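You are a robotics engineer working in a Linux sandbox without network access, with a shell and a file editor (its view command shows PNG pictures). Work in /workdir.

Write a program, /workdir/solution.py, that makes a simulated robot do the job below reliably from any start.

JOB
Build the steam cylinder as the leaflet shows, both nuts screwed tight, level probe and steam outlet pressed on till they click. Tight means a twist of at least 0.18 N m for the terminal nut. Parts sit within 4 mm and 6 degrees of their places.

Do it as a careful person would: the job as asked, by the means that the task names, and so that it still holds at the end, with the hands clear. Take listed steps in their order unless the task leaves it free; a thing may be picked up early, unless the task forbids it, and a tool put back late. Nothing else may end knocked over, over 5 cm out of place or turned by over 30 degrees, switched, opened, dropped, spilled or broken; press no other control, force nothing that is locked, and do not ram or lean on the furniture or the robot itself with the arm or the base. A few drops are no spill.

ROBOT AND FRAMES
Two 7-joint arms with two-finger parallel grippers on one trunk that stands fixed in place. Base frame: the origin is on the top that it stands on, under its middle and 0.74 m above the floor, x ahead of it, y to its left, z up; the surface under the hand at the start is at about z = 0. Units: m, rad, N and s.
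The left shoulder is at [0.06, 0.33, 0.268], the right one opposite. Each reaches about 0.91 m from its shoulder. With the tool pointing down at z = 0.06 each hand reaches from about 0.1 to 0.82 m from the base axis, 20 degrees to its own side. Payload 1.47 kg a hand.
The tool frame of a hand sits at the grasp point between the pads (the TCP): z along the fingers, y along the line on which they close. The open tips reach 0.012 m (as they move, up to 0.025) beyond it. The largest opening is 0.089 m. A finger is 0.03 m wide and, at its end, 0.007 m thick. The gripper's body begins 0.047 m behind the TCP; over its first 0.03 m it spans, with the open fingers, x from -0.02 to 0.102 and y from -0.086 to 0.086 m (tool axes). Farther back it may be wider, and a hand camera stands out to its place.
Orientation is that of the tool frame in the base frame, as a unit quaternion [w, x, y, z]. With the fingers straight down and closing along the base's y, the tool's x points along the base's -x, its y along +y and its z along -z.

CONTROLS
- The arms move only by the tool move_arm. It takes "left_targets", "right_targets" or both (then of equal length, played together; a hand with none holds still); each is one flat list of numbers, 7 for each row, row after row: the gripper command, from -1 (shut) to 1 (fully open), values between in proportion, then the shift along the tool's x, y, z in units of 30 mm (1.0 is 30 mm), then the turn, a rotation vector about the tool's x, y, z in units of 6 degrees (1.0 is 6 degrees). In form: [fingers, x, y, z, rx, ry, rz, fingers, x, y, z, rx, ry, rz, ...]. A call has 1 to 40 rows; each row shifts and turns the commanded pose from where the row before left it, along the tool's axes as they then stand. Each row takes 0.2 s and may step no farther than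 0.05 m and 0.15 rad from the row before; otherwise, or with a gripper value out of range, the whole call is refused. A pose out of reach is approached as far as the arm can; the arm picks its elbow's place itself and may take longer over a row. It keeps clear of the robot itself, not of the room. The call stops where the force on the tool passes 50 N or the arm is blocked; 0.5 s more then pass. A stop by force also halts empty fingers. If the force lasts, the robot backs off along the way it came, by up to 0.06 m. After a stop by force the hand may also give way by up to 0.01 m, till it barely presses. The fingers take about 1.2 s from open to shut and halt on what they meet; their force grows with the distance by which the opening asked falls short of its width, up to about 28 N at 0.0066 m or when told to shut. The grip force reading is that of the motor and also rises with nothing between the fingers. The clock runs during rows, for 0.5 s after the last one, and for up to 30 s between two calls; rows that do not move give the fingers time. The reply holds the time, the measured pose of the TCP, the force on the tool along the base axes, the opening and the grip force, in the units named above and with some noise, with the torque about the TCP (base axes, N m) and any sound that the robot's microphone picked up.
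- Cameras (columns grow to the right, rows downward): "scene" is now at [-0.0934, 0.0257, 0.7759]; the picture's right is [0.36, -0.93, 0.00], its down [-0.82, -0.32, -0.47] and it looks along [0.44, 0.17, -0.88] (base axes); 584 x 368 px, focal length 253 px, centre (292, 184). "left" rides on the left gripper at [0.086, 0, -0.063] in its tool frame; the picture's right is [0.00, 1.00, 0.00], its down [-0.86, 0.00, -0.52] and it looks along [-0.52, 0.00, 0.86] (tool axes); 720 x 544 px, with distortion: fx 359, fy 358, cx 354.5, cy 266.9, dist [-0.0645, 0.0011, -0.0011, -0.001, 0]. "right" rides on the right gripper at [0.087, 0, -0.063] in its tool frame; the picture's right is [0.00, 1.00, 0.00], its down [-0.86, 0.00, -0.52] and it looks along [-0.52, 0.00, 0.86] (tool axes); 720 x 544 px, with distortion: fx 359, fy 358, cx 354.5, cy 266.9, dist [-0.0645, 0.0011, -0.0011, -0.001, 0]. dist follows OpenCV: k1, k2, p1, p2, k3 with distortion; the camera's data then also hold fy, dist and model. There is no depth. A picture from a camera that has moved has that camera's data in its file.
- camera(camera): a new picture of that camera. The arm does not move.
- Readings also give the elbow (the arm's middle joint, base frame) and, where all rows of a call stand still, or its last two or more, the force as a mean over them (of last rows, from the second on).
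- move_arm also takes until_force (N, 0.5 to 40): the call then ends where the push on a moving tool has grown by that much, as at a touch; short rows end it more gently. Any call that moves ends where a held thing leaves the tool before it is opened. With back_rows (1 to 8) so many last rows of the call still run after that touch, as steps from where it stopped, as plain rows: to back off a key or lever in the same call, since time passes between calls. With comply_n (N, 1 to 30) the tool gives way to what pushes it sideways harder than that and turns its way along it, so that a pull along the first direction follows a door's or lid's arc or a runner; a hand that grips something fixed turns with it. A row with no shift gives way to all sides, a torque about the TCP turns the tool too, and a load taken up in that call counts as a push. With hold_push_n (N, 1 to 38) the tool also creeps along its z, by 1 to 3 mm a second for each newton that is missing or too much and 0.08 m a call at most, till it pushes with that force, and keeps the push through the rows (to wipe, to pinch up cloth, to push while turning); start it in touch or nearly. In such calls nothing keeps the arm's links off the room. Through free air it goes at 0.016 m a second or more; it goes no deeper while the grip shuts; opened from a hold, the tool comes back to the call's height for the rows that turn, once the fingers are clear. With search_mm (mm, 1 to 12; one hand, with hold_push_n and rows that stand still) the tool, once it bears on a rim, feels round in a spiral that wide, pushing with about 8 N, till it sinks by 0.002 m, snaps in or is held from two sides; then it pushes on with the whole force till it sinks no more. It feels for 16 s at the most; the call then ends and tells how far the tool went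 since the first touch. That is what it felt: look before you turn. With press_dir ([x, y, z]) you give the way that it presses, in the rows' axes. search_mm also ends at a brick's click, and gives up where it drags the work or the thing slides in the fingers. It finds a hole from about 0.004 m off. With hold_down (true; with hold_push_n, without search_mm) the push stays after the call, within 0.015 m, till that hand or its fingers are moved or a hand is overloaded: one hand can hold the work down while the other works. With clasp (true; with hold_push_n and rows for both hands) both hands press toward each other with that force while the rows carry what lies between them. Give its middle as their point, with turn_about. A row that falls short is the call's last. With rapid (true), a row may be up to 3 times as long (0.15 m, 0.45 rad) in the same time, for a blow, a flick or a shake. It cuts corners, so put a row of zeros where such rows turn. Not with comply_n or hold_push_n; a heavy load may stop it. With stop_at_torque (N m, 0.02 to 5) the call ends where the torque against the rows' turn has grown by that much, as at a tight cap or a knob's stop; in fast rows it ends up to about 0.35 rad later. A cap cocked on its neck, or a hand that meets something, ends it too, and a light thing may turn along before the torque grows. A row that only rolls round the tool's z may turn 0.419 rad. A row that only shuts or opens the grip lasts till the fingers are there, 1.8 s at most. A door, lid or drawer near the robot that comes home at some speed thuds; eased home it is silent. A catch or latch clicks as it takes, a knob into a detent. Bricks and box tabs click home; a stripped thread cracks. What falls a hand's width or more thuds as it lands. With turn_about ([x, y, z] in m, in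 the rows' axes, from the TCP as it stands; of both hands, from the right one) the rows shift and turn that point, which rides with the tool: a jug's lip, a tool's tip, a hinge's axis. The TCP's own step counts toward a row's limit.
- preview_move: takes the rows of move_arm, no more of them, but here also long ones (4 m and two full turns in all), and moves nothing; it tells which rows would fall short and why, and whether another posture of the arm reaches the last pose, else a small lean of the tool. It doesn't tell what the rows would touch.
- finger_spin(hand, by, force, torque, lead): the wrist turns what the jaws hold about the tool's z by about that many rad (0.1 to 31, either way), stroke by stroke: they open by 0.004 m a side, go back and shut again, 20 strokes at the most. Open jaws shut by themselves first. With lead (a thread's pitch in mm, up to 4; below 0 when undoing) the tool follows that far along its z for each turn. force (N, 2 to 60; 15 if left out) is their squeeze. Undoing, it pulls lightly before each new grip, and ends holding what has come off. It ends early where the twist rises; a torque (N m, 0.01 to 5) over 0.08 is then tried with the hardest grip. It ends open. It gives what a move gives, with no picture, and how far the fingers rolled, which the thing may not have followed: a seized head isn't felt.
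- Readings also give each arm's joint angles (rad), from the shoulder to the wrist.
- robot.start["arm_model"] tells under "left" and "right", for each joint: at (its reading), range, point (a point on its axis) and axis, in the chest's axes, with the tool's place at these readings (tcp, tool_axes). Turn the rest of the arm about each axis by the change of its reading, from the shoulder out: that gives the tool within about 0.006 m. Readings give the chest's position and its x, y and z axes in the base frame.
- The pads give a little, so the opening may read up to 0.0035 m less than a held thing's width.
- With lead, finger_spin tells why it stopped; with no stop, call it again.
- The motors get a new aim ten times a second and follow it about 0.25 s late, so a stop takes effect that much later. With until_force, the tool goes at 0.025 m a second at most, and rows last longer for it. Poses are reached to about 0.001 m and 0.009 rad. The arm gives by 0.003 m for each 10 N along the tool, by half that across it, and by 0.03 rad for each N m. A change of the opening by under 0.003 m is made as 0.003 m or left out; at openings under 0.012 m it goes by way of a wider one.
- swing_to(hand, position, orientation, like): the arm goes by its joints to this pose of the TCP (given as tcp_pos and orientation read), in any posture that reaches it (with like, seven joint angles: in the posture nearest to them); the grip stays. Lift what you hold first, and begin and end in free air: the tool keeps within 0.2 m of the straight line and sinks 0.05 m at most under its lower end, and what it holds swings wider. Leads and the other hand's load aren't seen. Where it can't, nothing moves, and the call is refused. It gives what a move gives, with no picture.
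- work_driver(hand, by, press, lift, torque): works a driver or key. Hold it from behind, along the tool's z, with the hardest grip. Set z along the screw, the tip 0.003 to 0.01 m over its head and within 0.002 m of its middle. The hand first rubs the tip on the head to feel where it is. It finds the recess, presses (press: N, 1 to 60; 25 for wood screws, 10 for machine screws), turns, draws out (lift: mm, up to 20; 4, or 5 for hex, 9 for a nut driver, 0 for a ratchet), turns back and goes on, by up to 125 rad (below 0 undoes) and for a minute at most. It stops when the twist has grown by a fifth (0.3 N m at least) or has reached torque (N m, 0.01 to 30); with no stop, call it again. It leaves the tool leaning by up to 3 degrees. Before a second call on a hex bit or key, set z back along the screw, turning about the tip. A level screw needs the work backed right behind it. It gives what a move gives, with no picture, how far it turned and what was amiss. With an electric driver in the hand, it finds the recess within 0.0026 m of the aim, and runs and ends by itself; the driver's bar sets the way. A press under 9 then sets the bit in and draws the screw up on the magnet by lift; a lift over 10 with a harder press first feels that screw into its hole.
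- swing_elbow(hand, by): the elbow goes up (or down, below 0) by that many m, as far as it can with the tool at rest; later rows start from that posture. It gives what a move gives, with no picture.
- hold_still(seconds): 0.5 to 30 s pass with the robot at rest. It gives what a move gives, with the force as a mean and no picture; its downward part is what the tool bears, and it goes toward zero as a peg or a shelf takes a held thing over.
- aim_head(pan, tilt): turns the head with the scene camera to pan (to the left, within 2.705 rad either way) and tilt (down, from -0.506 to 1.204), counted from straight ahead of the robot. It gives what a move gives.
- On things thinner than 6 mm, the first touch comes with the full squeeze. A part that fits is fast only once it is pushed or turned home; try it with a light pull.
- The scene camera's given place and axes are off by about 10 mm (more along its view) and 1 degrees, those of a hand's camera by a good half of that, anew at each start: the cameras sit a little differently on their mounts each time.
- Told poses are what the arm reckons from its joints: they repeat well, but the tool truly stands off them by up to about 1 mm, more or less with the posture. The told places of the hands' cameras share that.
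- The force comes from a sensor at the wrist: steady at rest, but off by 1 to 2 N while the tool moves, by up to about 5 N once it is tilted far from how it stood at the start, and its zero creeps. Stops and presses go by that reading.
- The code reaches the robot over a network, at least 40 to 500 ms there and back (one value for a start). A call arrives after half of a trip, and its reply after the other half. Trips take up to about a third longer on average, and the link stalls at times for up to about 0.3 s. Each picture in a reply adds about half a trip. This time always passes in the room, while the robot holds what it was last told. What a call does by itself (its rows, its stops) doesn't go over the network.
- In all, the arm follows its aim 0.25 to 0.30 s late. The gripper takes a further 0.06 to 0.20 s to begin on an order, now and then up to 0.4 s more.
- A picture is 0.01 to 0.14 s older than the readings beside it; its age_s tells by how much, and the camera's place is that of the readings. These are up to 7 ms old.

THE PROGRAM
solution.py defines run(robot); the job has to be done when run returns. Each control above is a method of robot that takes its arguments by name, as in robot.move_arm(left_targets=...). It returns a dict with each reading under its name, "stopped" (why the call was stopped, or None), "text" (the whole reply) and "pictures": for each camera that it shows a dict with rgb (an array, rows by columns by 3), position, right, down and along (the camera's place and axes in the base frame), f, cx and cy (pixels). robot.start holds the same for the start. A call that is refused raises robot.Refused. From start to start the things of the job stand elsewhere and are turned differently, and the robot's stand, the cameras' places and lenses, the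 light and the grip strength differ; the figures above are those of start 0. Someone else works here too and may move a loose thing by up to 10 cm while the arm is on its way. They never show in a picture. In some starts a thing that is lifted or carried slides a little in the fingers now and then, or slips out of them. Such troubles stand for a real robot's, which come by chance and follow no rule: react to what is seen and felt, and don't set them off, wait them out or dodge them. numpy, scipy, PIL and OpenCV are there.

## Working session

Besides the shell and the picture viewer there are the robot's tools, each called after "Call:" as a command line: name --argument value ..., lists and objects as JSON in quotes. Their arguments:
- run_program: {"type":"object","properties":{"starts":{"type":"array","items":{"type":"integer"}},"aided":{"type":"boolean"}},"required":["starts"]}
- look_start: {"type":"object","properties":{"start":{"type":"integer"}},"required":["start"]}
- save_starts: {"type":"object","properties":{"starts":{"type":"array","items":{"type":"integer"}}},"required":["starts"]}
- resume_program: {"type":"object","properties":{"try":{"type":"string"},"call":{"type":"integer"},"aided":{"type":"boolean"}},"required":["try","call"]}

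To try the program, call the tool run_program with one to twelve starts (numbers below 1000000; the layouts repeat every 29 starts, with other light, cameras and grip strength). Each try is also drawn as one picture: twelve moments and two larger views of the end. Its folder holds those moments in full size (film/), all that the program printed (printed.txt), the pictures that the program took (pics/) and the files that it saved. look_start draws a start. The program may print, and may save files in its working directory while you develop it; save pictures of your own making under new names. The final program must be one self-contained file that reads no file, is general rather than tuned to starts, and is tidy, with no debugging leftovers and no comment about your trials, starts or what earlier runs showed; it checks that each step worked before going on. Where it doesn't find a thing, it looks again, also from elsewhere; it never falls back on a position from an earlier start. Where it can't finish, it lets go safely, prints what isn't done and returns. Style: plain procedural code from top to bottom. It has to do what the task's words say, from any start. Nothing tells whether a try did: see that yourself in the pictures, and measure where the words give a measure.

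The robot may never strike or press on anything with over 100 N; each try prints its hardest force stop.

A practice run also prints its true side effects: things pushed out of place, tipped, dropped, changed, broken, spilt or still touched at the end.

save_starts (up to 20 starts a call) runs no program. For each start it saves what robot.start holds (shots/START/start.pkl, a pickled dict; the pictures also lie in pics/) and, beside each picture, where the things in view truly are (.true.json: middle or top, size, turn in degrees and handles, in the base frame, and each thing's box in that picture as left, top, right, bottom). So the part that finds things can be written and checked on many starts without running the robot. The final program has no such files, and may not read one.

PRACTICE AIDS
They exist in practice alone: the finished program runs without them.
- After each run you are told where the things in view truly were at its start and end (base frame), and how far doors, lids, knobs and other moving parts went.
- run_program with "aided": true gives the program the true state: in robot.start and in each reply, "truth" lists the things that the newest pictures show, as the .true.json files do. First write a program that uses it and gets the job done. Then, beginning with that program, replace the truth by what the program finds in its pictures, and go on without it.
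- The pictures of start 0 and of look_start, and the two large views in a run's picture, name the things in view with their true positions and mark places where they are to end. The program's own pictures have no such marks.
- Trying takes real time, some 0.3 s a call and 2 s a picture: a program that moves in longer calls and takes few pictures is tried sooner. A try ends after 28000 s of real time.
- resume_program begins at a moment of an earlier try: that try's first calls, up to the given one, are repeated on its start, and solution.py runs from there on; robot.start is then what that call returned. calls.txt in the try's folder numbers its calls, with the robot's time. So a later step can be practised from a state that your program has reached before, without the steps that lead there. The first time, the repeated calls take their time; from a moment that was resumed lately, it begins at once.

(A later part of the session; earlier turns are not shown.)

```bash
cd /workdir; cat src/e_vision.py src/f_find.py
```

```text
# ---------------------------------------------------------------- measuring in pictures

MOUNT = {hand: np.eye(4) for hand in HANDS}  # true camera pose in the frame of the told one
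WHITE = {}                                   # the shell's colour as each camera sees it


def edge_field(image, blur):
    """For each pixel a complex number: twice the angle of the edge there, and how clear it is."""
    smooth = cv2.GaussianBlur(image, (0, 0), blur)
    across, down = cv2.Sobel(smooth, -1, 1, 0) / 8, cv2.Sobel(smooth, -1, 0, 1) / 8
    xx, yy, xy = (cv2.GaussianBlur(p.sum(axis=2), (0, 0), blur) for p in (across ** 2, down ** 2, across * down))
    floor = (0.035 * smooth.mean(axis=2) + 1.5) ** 2 / blur
    return ((xx - yy + 2j * xy) / (xx + yy + floor)).astype(np.complex64)


def make_view(hand, picture, tool, opening):
    told = shift(*picture["position"])
    told[:3, :3] = Rotation.from_matrix(np.array([picture[k] for k in ("right", "down", "along")]).T).as_matrix()
    image = picture["rgb"].astype(np.float32)
    return {"hand": hand, "told": told, "tool": tool, "opening": opening, "lens": picture,
            "image": cv2.GaussianBlur(image, (0, 0), 0.7), "sharp": edge_field(image, 0.8), "soft": edge_field(image, 1.6)}


def look(hand):
    picture = call("camera", camera=hand)["pictures"][hand]
    return make_view(hand, picture, tool_pose(hand), reading(hand, "gripper_width"))


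def camera_pose(view):
    return view["told"] @ MOUNT[view["hand"]]


def project(view, points, pose=np.eye(4)):
    """Pixels of a body's points; given many poses of the body, a row of them for each."""
    lens, pose = view["lens"], inverse(camera_pose(view)) @ pose
    x, y, depth = np.moveaxis(points @ pose[..., :3, :3].swapaxes(-1, -2) + pose[..., None, :3, 3], -1, 0)
    x, y = x / np.maximum(depth, 1e-3), y / np.maximum(depth, 1e-3)
    k1, k2, p1, p2, k3 = lens["dist"]
    square = np.minimum(x * x + y * y, 3)
    gain = 1 + square * (k1 + square * (k2 + square * k3))
    return np.stack([lens["f"] * (x * gain + 2 * p1 * x * y + p2 * (square + 2 * x * x)) + lens["cx"],
                     lens["fy"] * (y * gain + p1 * (square + 2 * y * y) + 2 * p2 * x * y) + lens["cy"]], axis=-1)


def in_picture(view, pixels):
    rows, columns = view["sharp"].shape
    return (pixels[..., 0] > 3) & (pixels[..., 0] < columns - 4) & (pixels[..., 1] > 3) & (pixels[..., 1] < rows - 4)


def in_sight(view, points, others):
    """Which base frame points are neither outside the picture nor behind the fingers or the others."""
    seen = in_picture(view, project(view, points))
    for solids, pose in [(fingers(view["opening"] + 0.0005), view["tool"])] + others:
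        back = inverse(pose)
        local, eye = apply(back, points[seen]), apply(back, camera_pose(view)[:3, 3])
        seen[seen] = ~np.any([hidden_by(solid, local, eye) for solid in solids], axis=0)
    return seen


def outline(view, solids, pose, others):
    """The body's edge points that the view shows, in the body's frame, and the edges' normals in the picture."""
    eye = apply(inverse(pose), camera_pose(view)[:3, 3])
    spacing = 4 * np.linalg.norm(eye - solids[0]["centre"]) / view["lens"]["f"]
    points, directions = map(np.vstack, zip(*[edges_of(s, spacing, eye) for s in solids if s["edges"]]))
    seen = in_sight(view, apply(pose, points), [(solids, pose)] + others)
    points, directions = points[seen], directions[seen]
    along = unit(project(view, points + 1e-4 * directions, pose) - project(view, points, pose))
    return points, np.c_[-along[:, 1], along[:, 0]]


def sample(image, pixels):
    column, row = np.moveaxis(np.rint(pixels).astype(int), -1, 0)
    return image[np.clip(row, 0, image.shape[0] - 1), np.clip(column, 0, image.shape[1] - 1)]


def agreement(view, field, pixels, normals):
    """Per point, from -1 to 1: whether the picture has an edge there that runs the same way."""
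    return (sample(view[field], pixels) * (normals[:, 0] - 1j * normals[:, 1]) ** 2).real * in_picture(view, pixels)


def edge_share(views, solids, pose, others, changes):
    """How well the body's edges match the pictures after each of these small changes of its pose."""
    total, count = 0, 5
    for view in views:
        points, normals = outline(view, solids, pose, others)
        keep = slice(None, None, 1 + len(points) // 150)
        total = total + agreement(view, "soft", project(view, points[keep], changes @ pose), normals[keep]).sum(axis=1)
        count += len(points[keep])
    return total / count


def scan(views, solids, pose, span, others, plane=np.eye(3)[:2]):
    """Slides the body in the plane, up to span either way, to where its edges match best. Gives score and pose."""
    nearest = min(np.linalg.norm(camera_pose(view)[:3, 3] - pose[:3, 3]) for view in views)
    steps = np.linspace(-span, span, 2 * int(span / (0.008 * nearest)) + 3)
    changes = nudge(np.array(list(product(steps, steps))) @ np.c_[plane, 0 * plane])
    scores = edge_share(views, solids, pose, others, changes)
    return scores.max(), changes[np.argmax(scores)] @ pose


def nearest_edges(view, pixels, normals, reach):
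    """How far along each normal the picture's edge lies, and how much to trust it."""
    steps = np.arange(-reach - 1, reach + 1.01, 0.5)
    places = pixels[:, None] + steps[:, None] * normals[:, None]
    profile = np.stack([map_coordinates(view["image"][..., k], [places[..., 1], places[..., 0]], order=1, mode="nearest")
                        for k in range(3)], axis=-1)
    slope = np.linalg.norm(profile[:, 2:] - profile[:, :-2], axis=2)
    before, at, after, steps = slope[:, :-2], slope[:, 1:-1], slope[:, 2:], steps[2:-2]
    merit = np.sqrt(at) * (at > before) * (at >= after) * np.exp(-(steps / reach) ** 2)
    pick = np.arange(len(pixels)), np.argmax(merit, axis=1)
    bend = np.minimum(before[pick] - 2 * at[pick] + after[pick], -1e-6)
    found = steps[pick[1]] + np.clip(0.25 * (before[pick] - after[pick]) / bend, -0.3, 0.3)
    clear = agreement(view, "sharp", pixels + found[:, None] * normals, normals)
    return found, np.maximum(clear, 0) * (merit[pick] > 0)


def adjust(views, things, poses_for, spreads, others, reaches=(5, 3, 2, 2)):
    """Finds the values, each within about its spread of zero, for which the things' edges fit the views.

    Each thing is a list of solids, and poses_for(values, view) lists their poses. Gives the values and a score up to 1.
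    """
    spreads = np.array(spreads, float)
    scaled, score = np.zeros(len(spreads)), 0.0
    for reach in reaches:
        gaps, trusts, slopes = [], [], []
        for view in views:
            placed = list(zip(things, poses_for(scaled * spreads, view)))
            varied = np.array([poses_for((scaled + 0.01 * way) * spreads, view) for way in np.eye(len(spreads))])
            for k, (solids, pose) in enumerate(placed):
                points, normals = outline(view, solids, pose, others + placed[:k] + placed[k + 1:])
                pixels = project(view, points, pose)
                gap, trust = nearest_edges(view, pixels, normals, reach)
                gaps.append(gap)
                trusts.append(trust)
                slopes.append(((project(view, points, varied[:, k]) - pixels) * normals).sum(axis=2).T / 0.01)
        gaps, trusts, slopes = np.concatenate(gaps), np.concatenate(trusts), np.vstack(slopes)
        step = np.zeros(len(spreads))
        for _ in range(6):
            weights = trusts / (1 + ((gaps - slopes @ step) / (0.3 * reach)) ** 2)
            step = np.linalg.solve((slopes.T * weights) @ slopes + np.eye(len(spreads)), (slopes.T * weights) @ gaps - scaled)
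        scaled = scaled + step
        score = (trusts * np.exp(-((gaps - slopes @ step) / 0.9) ** 2)).sum() / (len(gaps) + 5)
    return scaled * spreads, score


def refine(views, solids, pose, spreads, others, frame=None):
    """Fits a body's pose; spreads are three shifts in mm and three turns in degrees, along the frame's axes."""
    frame = shift(*apply(pose, solids[0]["centre"])) if frame is None else frame
    rest = inverse(frame) @ pose
    spreads = np.r_[np.array(spreads[:3]) / 1000, np.radians(spreads[3:])]
    values, score = adjust(views, [solids], lambda values, view: [frame @ nudge(values) @ rest], spreads, others)
    return score, frame @ nudge(values) @ rest


def follow(views, solids, pose, span, spreads, others):
    """Finds a body that has shifted sideways by up to span. Gives score and pose."""
    return refine(views, solids, scan(views, solids, pose, span, others)[1], spreads, others)

# ---------------------------------------------------------------- finding the parts

SCENE = {name: shift(z=-2) for name in ("board", "shell", "leaflet")}  # their poses; far out of the way until they are found
BUILT = []   # solids of the cylinder as far as it is built
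LOOSE = []   # the parts still to be fitted: {"kind", "pose"}

RANDOM = np.random.default_rng(0)
TURNS = np.array([about_z(angle) for angle in range(0, 360, 15)])
CERTAIN, SURE, PLAUSIBLE = 0.42, 0.3, 0.2                 # scores of a fit
LEVEL, TIPPED = (3, 3, 0.7, 0.1, 0.1, 4), (3, 3, 2, 5, 5, 5)  # how far a fit may stray, in mm and degrees


def bodies(*without):
    """Everything known that can hide or obstruct a part, as solids and pose."""
    return [(BUILT, SCENE["shell"]), (SOLIDS["board"], SCENE["board"]), (SOLIDS["leaflet"], SCENE["leaflet"])] + [
        (SOLIDS[part["kind"]], part["pose"]) for part in LOOSE if not any(part is other for other in without)]


def surface(solids, spacing=0.004):
    return np.vstack([edges_of(solid, spacing)[0] for solid in solids])


def middle(kind, pose):
    return apply(pose, SOLIDS[kind][0]["centre"])


def hangs(kind, pose):
    """Whether a flat part hangs or leans on something."""
    return kind in FLAT and 8 < tilt(pose) < 172


def blockers(views, point, reach, without=None):
    """Those solids that lie near enough to the lines of sight to hide something within reach of the point."""
    lines = np.vstack([np.linspace(point, camera_pose(view)[:3, 3], 40) for view in views])
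    near = [([solid for solid in solids if distance_to(solid, apply(inverse(pose), lines)).min() < reach + 0.006], pose)
            for solids, pose in bodies(without)]
    return [body for body in near if body[0]]


def coloured(view, kind, pixels):
    red, green, blue = np.moveaxis(np.log((sample(view["image"], pixels) + 1) / WHITE[view["hand"]]), -1, 0)
    values, ranges = np.stack([red - green, blue - green, green], axis=-1)[..., None, :], np.array(COLOURS[kind])
    return ((values > ranges[..., 0]) & (values < ranges[..., 1])).all(axis=-1).any(axis=-1)


def colour_share(views, kind, pose, others, changes=np.eye(4)):
    """How much of the part would show its colour at this pose, or after each of these small changes of it."""
    if kind not in COLOURS:
        return 1.0

    def share(solid, unseen):
        core = dict(solid, size=np.maximum(solid["size"] - 0.003, 0.001))
        if core["round"] and core["hole"]:
            core["hole"] += 0.003
        points = surface([core])
        points = points[::1 + len(points) // 100]
        hits = np.hstack([coloured(view, kind, project(view, points[in_sight(view, apply(pose, points), others)], changes @ pose))
                          for view in views])
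        return (hits.sum(axis=-1) + unseen) / (hits.shape[-1] + 1)

    # Only its peg tells the strainer's ends apart.
    return np.min([share(SOLIDS[kind][0], 0)] + [share(solid, 1) for solid in SOLIDS[kind] if solid["name"] == "peg"], axis=0)


def resting(kind, point, level, part_tilt, part_heading):
    """The pose of a part that rests on this level with its middle over the point."""
    pose = about_z(part_heading) @ about_y(part_tilt)
    lowest = apply(pose, surface(SOLIDS[kind], 0.002))[:, 2].min()
    return shift(*(point[:2] - middle(kind, pose)[:2]), level - lowest) @ pose


def supports():
    """What a part can lie on besides the table, as solids and pose."""
    return [([solid for solid in SOLIDS["board"] if solid["edges"]], SCENE["board"]), (BUILT, SCENE["shell"])]


def levels_near(point):
    """Heights of the surfaces near the point that a part could rest on."""
    aloft = int(point[2] > ON_CYLINDER)
    solids, pose = supports()[aloft]
    local = apply(inverse(pose), point)
    levels = [top_of(solid) for solid in solids if aloft * ON_CYLINDER < top_of(solid) < LID_TOP + 0.003
              and distance_to(solid, np.array([[*local[:2], solid["centre"][2]]]))[0] < 0.03 + 0.05 * aloft]
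    if not levels or (abs(local[:2]) > SOLIDS["board"][0]["size"][:2] - 0.02).any():
        levels.append(0.0)
    return sorted(set(np.round(levels, 4)))


def rests_near(kind, point):
    """Poses in which the part could rest near the point, each with how far its fit may stray."""
    stands = apply(SCENE["board"], HOLDERS["electrode"])
    if kind == "electrode" and np.linalg.norm(stands[:, :2] - point[:2], axis=1).min() < 0.012:
        stand = shift(*point[:2], BOARD_TOP) @ about_z(heading(SCENE["board"][:3, 1]))
        return [(stand @ about_y(lean), (3, 3, 0.5, 1, 0.3, 1)) for lean in np.arange(-2.4, 2.5, 0.8)]
    level_rests, edge_rests = RESTS[kind]
    levels, rests, axis = levels_near(point), [], shift(*point[:2])
    for level in levels:
        for part_tilt, step in level_rests + (edge_rests if level < levels[-1] else ()):
            first = resting(kind, point, level, part_tilt, 0)
            spreads = LEVEL if (part_tilt, step) in level_rests else TIPPED
            angles = range(0, 360 if part_tilt else SYMMETRY.get(kind, 360), step)
            rests += [(axis @ about_z(angle) @ inverse(axis) @ first, spreads) for angle in angles]
    return rests


def support_gap(kind, pose):
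    """How far the part, at this pose, would float above its support; below zero it would sink into it."""
    points = apply(pose, surface(SOLIDS[kind], 0.003))
    gaps = [distance_to(solid, apply(inverse(frame), points)).min() for solids, frame in supports() for solid in solids]
    return min(points[:, 2].min(), *gaps)


def by_colour(views, kind, fit, others):
    """The fit, with its score lowered where its colour is wrong."""
    score, pose = fit
    return score * min(1, 0.4 + 1.2 * colour_share(views, kind, pose, others)), pose


def judged(views, kind, fit, others):
    """The fit of a loose part, with its score lowered where its colour or its support is wrong."""
    score, pose = by_colour(views, kind, fit, others)
    if kind != "electrode" or tilt(pose) > 10:
        score *= np.exp(-(max(0, abs(support_gap(kind, pose)) - 0.0015) / 0.003) ** 2)
    return score, pose


def weakest_match(views, solids, pose, others):
    """How well the body's edges match in the direction in which they do worst; a mere straight line fails this."""
    matched, count = 0, 2
    for view in views:
        points, normals = outline(view, solids, pose, others)
        weights = (unit(normals @ camera_pose(view)[:2, :2].T) @ TURNS[:12, :2, 0].T) ** 4
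        matched = matched + agreement(view, "sharp", project(view, points, pose), normals) @ weights
        count = count + weights.sum(axis=0)
    return (matched / count).min()


def ranked(fits):
    return sorted(fits, key=lambda fit: -fit[0])


def best(fits):
    return ranked(fits)[0]


def shaken(views, kind, pose, others):
    """The pose of a part that may lie askew: tries random changes of its pose and narrows them down round the best."""
    spread = np.diag([0.012] * 3 + [0.25] * 3) ** 2
    for _ in range(12):
        values = np.vstack([np.zeros(6), RANDOM.multivariate_normal(np.zeros(6), spread, 1000)])
        centre = shift(*middle(kind, pose))
        changes = centre @ nudge(values) @ inverse(centre)
        merits = edge_share(views, SOLIDS[kind], pose, others, changes) + colour_share(views, kind, pose, others, changes) / 2
        elite = np.argsort(-merits)[:25]
        pose, apart = changes[elite[0]] @ pose, values[elite] - values[elite[0]]
        spread = 0.15 * spread + 0.7 * apart.T @ apart / len(apart)
    return pose


def identify(views, kind, point, span, part=None):
    """Finds how a part lies within span of the point; for a known part it tries harder. Gives score and pose."""
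    views = [view for view in views if in_picture(view, project(view, point)).all()]
    if not views:
        return 0.0, None
    views, solids = sorted(views, key=lambda view: np.linalg.norm(camera_pose(view)[:3, 3] - point))[:3], SOLIDS[kind]
    others = blockers(views, point, span + np.linalg.norm(surface(solids) - solids[0]["centre"], axis=1).max(), part)

    def fitted(judge, pose, spreads):
        score, pose = judge(views, kind, refine(views, solids, pose, spreads, others), others)
        return score if kind == "strainer" else min(score, 1.3 * weakest_match(views, solids, pose, others)), pose

    def merit(fit):
        """Of two poses that fit about equally well, the one that explains more edges is right."""
        return fit[0] * sum(len(outline(view, solids, fit[1], others)[0]) for view in views) ** 0.4

    rough = ranked(scan(views, solids, pose, span, others) + (spreads,) for pose, spreads in rests_near(kind, point))
    likely = ranked(judged(views, kind, fit[:2], others) + fit[2:] for fit in rough[:24])[:6]
    fit = max((fitted(judged, pose, spreads) for _, pose, spreads in likely), key=merit)
    if part is not None and fit[0] < CERTAIN:
        starts = [part["pose"], fit[1]] * 2 + [guess[1] for guess in likely]
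        _, pose = max((fitted(by_colour, shaken(views, kind, pose, others), TIPPED) for pose in starts), key=merit)
        other = max((fitted(by_colour, pose @ about_z(angle), TIPPED) for angle in range(0, SYMMETRY.get(kind, 1), 6)), key=merit)
        if other[0] > SURE and merit(other) > 1.25 * merit(fit) and abs(support_gap(kind, other[1])) < 0.012:
            return other
    return fit


def patches(views, kind, count):
    """The places on and round the board, and on the cylinder, where the kind's colour is thickest."""
    cell = 0.0025
    x, y = np.meshgrid(np.arange(-0.33, 0.385, cell), np.arange(-0.445, 0.445, cell))
    points = apply(SCENE["board"], np.c_[x.ravel(), y.ravel(), np.full(x.size, 0.024)])
    points[np.linalg.norm(points[:, :2] - SCENE["shell"][:2, 3], axis=1) < 0.078, 2] = LID_TOP + 0.007
    for view in views:
        view.setdefault("ground", in_sight(view, points, [(SOLIDS["shell"], SCENE["shell"])]))
    votes = sum(coloured(view, kind, project(view, points)) & view["ground"] for view in views) / (sum(view["ground"] for view in views) + 0.3)
    inner, outer = PATCHES[kind]
    steps = np.arange(-int(1.6 * outer / cell), int(1.6 * outer / cell) + 1) * cell
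    radius = np.hypot(steps, steps[:, None])
    inside, around = (radius >= inner) & (radius <= outer), radius > 1.3 * outer
    strength = cv2.filter2D(votes.reshape(x.shape), -1, inside / inside.sum() - 0.7 * around / around.sum()).ravel()
    found = []
    while len(found) < count and strength.max() > 0.06:
        found.append(points[np.argmax(strength)])
        strength[np.linalg.norm(points - found[-1], axis=1) < 2 * outer] = 0
    return found


def coloured_room(views, kind):
    """The points over and round the board at which most of the views see the kind's colour."""
    points = apply(SCENE["board"], np.mgrid[-0.25:0.3:0.004, -0.445:0.445:0.004, 0:0.26:0.004].reshape(3, -1).T)
    votes = sum(coloured(view, kind, project(view, points)) for view in views)
    points, votes = points[votes >= 3], votes[votes >= 3]
    return points[votes > 0.7 * sum(in_sight(view, points, [(BUILT, SCENE["shell"])]) for view in views)]


def askew(views, kind):
    """Fits for a part that hangs or leans, from those of many random poses that best fill the room of its colour."""
    cloud, core, others = coloured_room(views, kind), surface(SOLIDS[kind][:1], 0.02), bodies()
    if len(cloud) < 20:
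        return []
    turns = Rotation.random(80000, RANDOM).as_matrix()
    turns = turns[turns[:, 2, 2] > -0.2]
    places = RANDOM.choice(cloud, len(turns)) - (turns @ RANDOM.choice(core, len(turns))[..., None])[..., 0]
    gaps, _ = KDTree(cloud).query(core @ turns.swapaxes(1, 2) + places[:, None], distance_upper_bound=0.02)
    fits = []
    for k in np.argsort(np.minimum(gaps, 0.02).sum(axis=1))[:5]:
        pose = shaken(views, kind, shift(*places[k]) @ turn(turn_vector(turns[k])), others)
        fits.append(by_colour(views, kind, refine(views, SOLIDS[kind], pose, TIPPED, others), others))
    return ranked(fits)[:2]


def leads(views, kind, count):
    """Scores and poses of what looks like such a part in these views, the most likely first."""
    def fits_at(places, span):
        return [fit for fit in ranked(identify(views, kind, place, span) for place in places) if fit[0] > 0.08]

    if kind in HOLDERS:
        yield from fits_at(apply(SCENE["board"], HOLDERS[kind]), 0.004)
    yield from fits_at(patches(views, "plate" if kind == "electrode" else kind, count + 3), SPANS.get(kind, 0.012))
    if kind in ("strainer", "bar", "gasket"):
        yield from askew(views, kind)


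def find_shell(views):
    """Searches the whole work area for the shell's rim. Gives score and pose."""
    return best(scan(views, SOLIDS["shell"][:2], shift(x, y), 0.04, [])
                for x in np.arange(0.24, 0.53, 0.07) for y in np.arange(-0.2, 0.45, 0.07))


def find_leaflet(views):
    """Measures where the leaflet leans behind the board. If that fails, it is taken to stand well into the work area."""
    expected = SCENE["board"] @ shift(0.188, 0.22, 0.005) @ about_y(30)
    score, pose = follow(views, SOLIDS["leaflet"], expected, 0.07, (3, 3, 0.5, 0.1, 0.5, 2), [(BUILT, SCENE["shell"])])
    SCENE["leaflet"] = pose if score > CERTAIN else shift(y=-0.05) @ expected


def fit_mount(hand, views, names):
    """Adjusts how the camera sits on the hand, together with the named things' places. Gives the score."""
    def poses(values):
        return [SCENE[name] @ nudge([x, y, 0, 0, 0, angle]) for name, (x, y, angle) in zip(names, values[6:].reshape(-1, 3))]

    def poses_for(values, view):
        return camera_pose(view) @ inverse(nudge(values)) @ inverse(camera_pose(view)) @ poses(values)

    spreads = [0.004] * 3 + [0.01] * 3 + [0.003, 0.003, 0.03] * len(names)
    values, score = adjust(views, [SOLIDS[name] for name in names], poses_for, spreads, [], (5, 4, 3, 3, 2, 2))
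    MOUNT[hand] = MOUNT[hand] @ nudge(values)
    SCENE.update(zip(names, poses(values)))
    return score


def calibrate(hand, round_views, far_views):
    """Measures the camera's mount, the shell and the board, from views all round the shell and others. Gives the score."""
    rows, places = [], []
    for view in round_views:
        _, pose = best(scan([view], SOLIDS["shell"], shift(z=z) @ SCENE["shell"], 0.024, []) for z in np.linspace(-0.016, 0.016, 9))
        places.append(pose[:3, 3])
        rows.append(np.c_[-camera_pose(view)[:3, :3], np.eye(3)[:, :2]])
    rough = np.linalg.lstsq(np.vstack(rows), np.concatenate(places), rcond=None)[0]
    MOUNT[hand] = MOUNT[hand] @ shift(*rough[:3])
    SCENE["shell"] = shift(*rough[3:])
    score = fit_mount(hand, round_views, ["shell"])
    _, SCENE["board"] = best(scan(round_views, SOLIDS["board"], SCENE["shell"] @ about_z(angle), 0.006, [(SOLIDS["shell"], SCENE["shell"])])
                             for angle in np.arange(-5, 5.1, 0.5))
    fit_mount(hand, round_views + far_views, ["shell", "board"])
    rim = apply(SCENE["shell"], edges_of(tube(78.4, 148.9, 149), 0.01)[0])
    WHITE[hand] = np.median(np.vstack([sample(view["image"], project(view, rim)) for view in round_views]), axis=0)
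    return score
```

```bash
cd /workdir; cat src/g_plan.py
```

```text
# ---------------------------------------------------------------- planning grasps

def site(z, width, depth, rank=0, y=0, turned=(0, 0, 0), least=5):
    """A place for the pads, in mm. They close along its y; the tips pass it by depth, or by least when they lean. Rank 0 is best."""
    return {"frame": shift(0, y / 1000, z / 1000) @ turn(np.radians(turned)), "width": width / 1000,
            "depth": depth / 1000, "least": min(least, depth) / 1000, "rank": rank}


ENDWAYS = (90, 0, 0)
SITES = {
    "strainer": [site(99, 12.8, 10), site(70, 30.2, 12, 2), site(44, 30.2, 12, 3), site(16, 30.2, 12, 4)],
    "electrode": [site(145, 5.7, 24, turned=(0, 0, 90)), site(145, 5.7, 24, 2), site(104, 13.3, 6, 4),
                  site(60, 60, 3, 5, least=2)],
    "bar": [site(5, 26, 3.5, turned=(0, 0, 90))] + [site(8, 26, 5, 1, y, (0, 0, 90)) for y in (-47, 47)]
    + [site(5, 26, 3.5, 3, y, (0, 0, 90)) for y in (-25, 25)],
    "gasket": [site(2.5, 8.4, 2, 0, y) for y in (71.4, -71.4)],
    "lid": [site(16, 24, 8, turned=(0, 0, angle)) for angle in range(0, 360, 15)],
    "washer": [site(2.4, 24, 4.5), site(3.8, 24, 4.5, 4, least=0)],
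    "nut": [site(9, 25.6, 5), site(6, 25.6, 5, 1), site(12.5, 25.6, 5, 1), site(7, 14, 7, 3, turned=ENDWAYS)],
    "probe": [site(46, 16, 8), site(52, 16, 8, 2), site(18, 4.8, 6, 3, least=2), site(9, 4.8, 6, 4, least=2),
              site(28, 55.8, 6, 4, turned=ENDWAYS)],
    "outlet": [site(36, 22.8, 9), site(10, 33.6, 9, 1), site(23, 45.8, 9, 3, turned=ENDWAYS)],
}
LEANS = (0, -15, -30, 15, 25, 33, -45, -68)
MOST_SLOPE = 0.28  # of the line on which the fingers close

# The tilts in which a part is laid down to be gripped anew, the one nearest to its seat first; and where.
STAGES = {"strainer": (0, 90), "electrode": (86,), "nut": (0, 90, 180), "probe": (90,), "outlet": (101, 0, 180)}
SPOTS = [(0.09, -0.36), (0.04, -0.36), (0.12, -0.33), (-0.125, -0.27), (-0.125, -0.2), (0.05, 0.14), (0.05, 0.22),
         (-0.125, -0.12), (0.12, -0.11), (0.05, 0.29), (-0.06, 0.28)]
RAILS = (-0.085, 0.19, 0.022)  # the gasket's holder
MOST_DROP = {"washer": 0.02, "gasket": 0.014}  # how far above the board these may be let go, if the fingers stand out below them

# Round the board: table, wall and what stands beyond its two ends.
SURROUNDINGS = [box(-600, 600, -900, 900, -50, 0), box(385, 500, -900, 900, 0, 900), box(-170, 170, -900, -440, 0, 78),
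                box(-170, 170, -900, -475, 0, 150), box(-200, 200, 440, 900, 0, 60)]
UNDER_RIM = [tube(81, 12, 133, hole=74)]  # this room cannot be reached from above
TRUNK = [tube(55, 0, 800), tube(65, 0, 340, x=60, y=330), tube(65, 0, 340, x=60, y=-330)]
ROOMY, TIGHT, GROUND_GAP = 0.004, 0.001, 0.0012
TRAVEL_LEVEL, OVER_STUDS = 0.26, 0.205
FAILED = []  # hand and pose of the grasps and placements that have just failed


def shape(solids, pose=np.eye(4)):
    """Solids prepared for clearance checks."""
    return {"solids": solids, "points": apply(pose, surface(solids, 0.005)), "back": inverse(pose),
            "centres": np.array([solid["centre"] for solid in solids]), "sizes": np.array([solid["size"] for solid in solids])}


@lru_cache(maxsize=None)
def hand_shape(opening, closing_to=None):
    return shape(fingers(opening, closing_to) + HAND_BODY)


@lru_cache(maxsize=None)
def part_shape(kind):
    return shape(SOLIDS[kind])


def is_hooked(part):
    """Whether it is the gasket, hanging from a stud down over the shell's rim."""
    return part is not None and part["kind"] == "gasket" and tilt(part["pose"]) > 45


def obstacles(*without):
    """All that the hands must keep off, but for these parts."""
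    fixed = SURROUNDINGS if any(map(is_hooked, without)) else SURROUNDINGS + UNDER_RIM
    return [shape(*body) for body in bodies(*without) + [(fixed, SCENE["board"]), (TRUNK, np.eye(4))]]


def keeps_off(points, body, margin):
    """Whether all the points stay margin away from the body."""
    local = apply(body["back"], points)
    near = (body["centres"] + body["sizes"] + margin > local.min(axis=0)) & (body["centres"] - body["sizes"] - margin < local.max(axis=0))
    return all(distance_to(body["solids"][k], local).min() >= margin for k in np.flatnonzero(near.all(axis=1)))


def is_clear(body, pose, room, margin):
    """Whether the body stays margin away from what is beside it and GROUND_GAP above what is under it."""
    pose = shift(z=max(margin - GROUND_GAP, 0)) @ pose
    points, back = apply(pose, body["points"]), inverse(pose)
    return (all(keeps_off(points, other, margin) for other in room)
            and all(keeps_off(apply(back, other["points"]), body, margin) for other in room))


def lean_of(tool):
    return np.degrees(np.arctan2(-tool[..., 2, 0], -tool[..., 2, 2]))


def outward_heading(hand, point):
    return heading(point[:2] - ROBOT["arms"][hand]["point"][0][:2])


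def strain(hand, tool):
    """How awkward a pose is: the arm folded or stretched, the wrist rolled far, the hand leaning."""
    distance = np.linalg.norm(tool[:2, 3] - ROBOT["arms"][hand]["point"][0][:2])
    roll = wrapped(heading(tool[:3, 1]) + 90 - outward_heading(hand, tool[:3, 3]))
    return 4 * abs(distance - 0.4) + abs(roll) / 360 + abs(lean_of(tool)) / 12 + 8 * abs(tool[2, 1])


def raised(tool, points, level):
    """The tool's pose, lifted until none of the points that ride with it is below level."""
    return shift(z=max(0, level - apply(tool, points)[:, 2].min())) @ tool


def is_possible(hand, tool, points):
    """Whether the arm can take this pose, with the points that ride on it well away from the other arm's shoulder."""
    from_shoulder = apply(tool, points) - ROBOT["arms"][other_hand(hand)]["point"][0]
    return np.linalg.norm(from_shoulder[:, :2], axis=1).min() > 0.15 and posture(hand, tool) is not None


def tops(hand, tool, points):
    """The possible poses at travelling height: straight above this one, then ever farther aside."""
    for distance, angle in [(0, 0), *product((0.06, 0.12), (180, 0, 90, -90))]:
        aside = apply(about_z(outward_heading(hand, tool[:3, 3]) + angle), [distance, 0, 0])
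        top = shift(*aside) @ raised(tool, points, TRAVEL_LEVEL)
        if is_possible(hand, top, points):
            yield top


def in_reach(hand, tool, points, room):
    """Whether the arm can come down to this pose with its forearm clear of the room."""
    if (any(hand == failed[0] and is_near(tool, failed[1], 0.05, 12) for failed in FAILED)
            or not all(is_possible(hand, pose, points) for pose in (tool, raised(shift(z=0.09) @ tool, points, OVER_STUDS + 0.025)))
            or next(tops(hand, tool, points), None) is None):
        return False
    model = ROBOT["arms"][hand]
    elbow, wrist, axis = model["point"][3], model["point"][5], model["axis"][4]
    forearm = apply(arm_chain(model, posture(hand, tool))[4], np.linspace(wrist, wrist + 0.8 * axis * (axis @ (elbow - wrist)), 8))
    return all(keeps_off(forearm, other, 0.052) for other in room)


def turned_copies(kind, pose):
    """The poses in which the part looks just the same."""
    if kind not in SYMMETRY:
        pose = shift(*pose[:3, 3]) @ about_z(heading(pose[:3, 2])) @ about_y(tilt(pose))
    return pose @ TURNS[::SYMMETRY.get(kind, 15) // 15]


def fingerprint(pose):
    return (pose.round(4) + 0).tobytes()


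def pad_points(place, lean, headroom):
    """Where on the pad the site may lie so that the pad's lower corner stays off the ground: across and depth."""
    sine, cosine = np.sin(np.radians(lean)), np.cos(np.radians(lean))
    options = [(across, min(place["depth"], (headroom - GROUND_GAP - 0.0003 - 0.015 * abs(sine) + across * sine) / cosine))
               for across in np.array([0, 4, -4, 8, -8, 11, -11]) / 1000]
    options = [(across, depth) for across, depth in options if depth >= (place["least"] if lean else 0)]
    options = options[:1] + [option for option in options[1:] if abs(option[0]) == 0.008]
    return options + [(across, depth / 2) for across, depth in options if not lean]


def grasps(kind, pose):
    """All ways to take the part, best first. Each has the tool's pose and the grip: the part in the tool's frame."""
    found, tried = [], set()
    bottom = apply(pose, part_shape(kind)["points"])[:, 2].min()
    levels = sorted(levels_near(middle(kind, pose)), key=lambda level: abs(level - bottom))[:2] + [0] * int(bottom > 0.03)
    places = [dict(place, depth=place["depth"] + 0.005 * hangs(kind, pose)) for place in SITES[kind]]
    for place, copy in product(places, turned_copies(kind, pose)):
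        frame = copy @ place["frame"]
        pitch = np.degrees(np.arctan2(-frame[2, 0], frame[2, 2]))
        facing = frame @ about_y(-pitch)
        if abs(frame[2, 1]) > MOST_SLOPE or fingerprint(facing) in tried:
            continue
        tried.add(fingerprint(facing))
        height = frame[2, 3] - abs(frame[2, 1]) * (place["width"] / 2 + 0.012)
        for lean in LEANS:
            for across, depth in {pad for level in levels for pad in pad_points(place, lean, height - level)}:
                pad = shift(across, 0, finger_reach(place["width"]) - depth)
                hold = pad @ about_y(lean - 180)
                tool, grip = facing @ inverse(hold), hold @ about_y(pitch) @ inverse(place["frame"])
                cost = place["rank"] + 150 * (place["depth"] - depth) + 150 * abs(across)
                found += [{"kind": kind, "hand": hand, "tool": tool, "grip": grip, "width": place["width"], "pad": pad,
                           "cost": cost + strain(hand, tool)} for hand in HANDS]
    return sorted(found, key=lambda grasp: grasp["cost"])


def load_points(grasp):
    """Points of the hand and of the part that it holds, in the tool's frame."""
    return np.vstack([hand_shape(grasp["width"])["points"], apply(grasp["grip"], part_shape(grasp["kind"])["points"])])


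def opening_for(grasp, margin):
    return grasp["width"] + 3 * margin + 0.002


def can_take(grasp, room, margin):
    return (is_clear(hand_shape(opening_for(grasp, margin), grasp["width"]), grasp["tool"], room, margin)
            and is_clear(hand_shape(grasp["width"] + 0.002), inverse(grasp["grip"]), [part_shape(grasp["kind"])], 0.0002)
            and in_reach(grasp["hand"], grasp["tool"], load_points(grasp), room))


def is_flimsy(grasp):
    """Whether only a corner of the pads holds a nut; that is good for turning it over on the spot, but not for carrying it."""
    return grasp["kind"] == "nut" and lean_of(grasp["tool"]) < -50


def goal_at(kind, pose, lowest_lean, highest_lean):
    return {"pose": pose, "copies": turned_copies(kind, pose), "leans": (lowest_lean, highest_lean)}


def placements(grasp, goal, room):
    """Poses of the tool that bring the part to the goal and leave the hand room to open, best first."""
    opened = hand_shape(grasp["width"] + 0.007, grasp["width"])
    tools = goal["copies"] @ inverse(grasp["grip"])
    tools = tools[(abs(tools[:, 2, 1]) < MOST_SLOPE) & (lean_of(tools) > goal["leans"][0]) & (lean_of(tools) < goal["leans"][1])]
    if is_flimsy(grasp):
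        tools = [tool for tool in tools if is_near(tool, grasp["tool"], 0.06, 95)]
    for margin, low in product((ROOMY, 0.0005), sorted(tools, key=lambda tool: strain(grasp["hand"], tool))):
        tool = raised(low, opened["points"], BOARD_TOP + GROUND_GAP + 0.0003)
        if (tool[2, 3] - low[2, 3] < MOST_DROP.get(grasp["kind"], 0.009) and is_clear(opened, tool, room, margin)
                and in_reach(grasp["hand"], tool, load_points(grasp), room)):
            yield tool


def transfers(kind, pose, goals, room, margins):
    """Each grasp that can bring the part from this pose to one of the goals, with that goal."""
    reached = {}
    for margin, grasp in product(margins, grasps(kind, pose)):
        key = (grasp["hand"], fingerprint(grasp["grip"]), is_flimsy(grasp) and fingerprint(grasp["tool"]))
        if key not in reached:
            reached[key] = next((goal for goal in goals if next(placements(grasp, goal, room), None) is not None), None)
        if reached[key] and (margin >= ROOMY or lean_of(grasp["tool"]) > -40) and can_take(grasp, room, margin):
            yield dict(grasp, opening=opening_for(grasp, margin)), reached[key]


def free_spots(kind, part_tilt, room):
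    """Goals on the board where the part can be laid down in this tilt."""
    steepest = 56 if kind == "gasket" else 46
    headings = (0, 90) if kind == "bar" else (0,) if part_tilt % 180 == 0 else (45, 75, 100)
    for spot, angle in product([(x, y, BOARD_TOP) for x, y in SPOTS] + [RAILS] * (kind == "gasket"), headings):
        pose = resting(kind, apply(SCENE["board"], spot), spot[2], part_tilt, angle)
        if is_clear(part_shape(kind), shift(z=0.002) @ pose, room, 0.012):
            yield goal_at(kind, pose, -steepest, steepest)


def plans(part, seat, room):
    """Grasps with their goals: the seat if that can be done at once, else a spot from which to go on."""
    kind = part["kind"]
    yield from transfers(kind, part["pose"], [seat], room, (ROOMY, TIGHT))
    known = [seat]
    for part_tilt in STAGES.get(kind, (0,)):
        onward = list(known)
        spots = (spot for spot in free_spots(kind, part_tilt, room) if np.linalg.norm((spot["pose"] - part["pose"])[:3, 3]) > 0.01
                 and any(transfers(kind, spot["pose"], onward, room, (0.006,))))
        while some := list(islice(spots, 3)):
            yield from transfers(kind, part["pose"], some, room, (ROOMY, TIGHT))
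            known += some


def rolls(pose):
    return 45 < tilt(pose) < 135


def ways_out(kind, pose, room):
    """The directions in which the part is free to slide or roll, those first that lead to the most open place."""
    ways, body = [], part_shape(kind)
    apart = [other for other in room if is_clear(body, shift(z=0.003) @ pose, [other], -0.002)]
    for way in (about_z(heading(pose[:3, 2])) @ TURNS[6::12] if rolls(pose) else TURNS[::3])[:, :3, 0]:
        ends = [shift(*(way * distance)) @ pose for distance in np.arange(0.01, 0.065, 0.01)]
        free = list(takewhile(lambda end: is_clear(body, shift(z=0.003) @ end, apart, 0), ends))
        if len(free) > 1:
            ways.append((sum(can_take(grasp, room, ROOMY) for grasp in grasps(kind, free[-1])[:240:3]), way, len(free) * 0.01))
    return [way[1:] for way in ranked(ways) if way[0]]


def drags(kind, pose, room):
    """Ways to draw the part out by the shut fingertips on its top: the hand, the tool's two poses and the part's new one."""
    crown = np.r_[middle(kind, pose)[:2], apply(pose, part_shape(kind)["points"])[:, 2].max()]
    crowns = [crown] + [crown + side * pose[:3, 2] for side in (-0.03, 0.03) if kind == "strainer"]
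    for (way, distance), lean, crown, side, hand in product(ways_out(kind, pose, room), (0, 15, 30, 45), crowns, (-1, 1), HANDS):
        start = hand_pose(crown + 0.005 * way, heading(way) + 90 + 90 * side, side * lean) @ shift(-0.015 * side, 0, -finger_reach(0))
        stroke = way * min(distance, 0.04)
        lag = stroke / 2 * rolls(pose)
        end = shift(*stroke[:2], -np.linalg.norm(lag) * np.tan(np.radians(lean))) @ start
        if all(is_clear(hand_shape(0), shift(z=-0.002) @ tool, room, TIGHT) and in_reach(hand, tool, hand_shape(0)["points"], room)
               for tool in poses_between(start, end, 0.02)):
            yield hand, start, shift(*stroke) @ start, shift(*(stroke - lag)) @ pose
```

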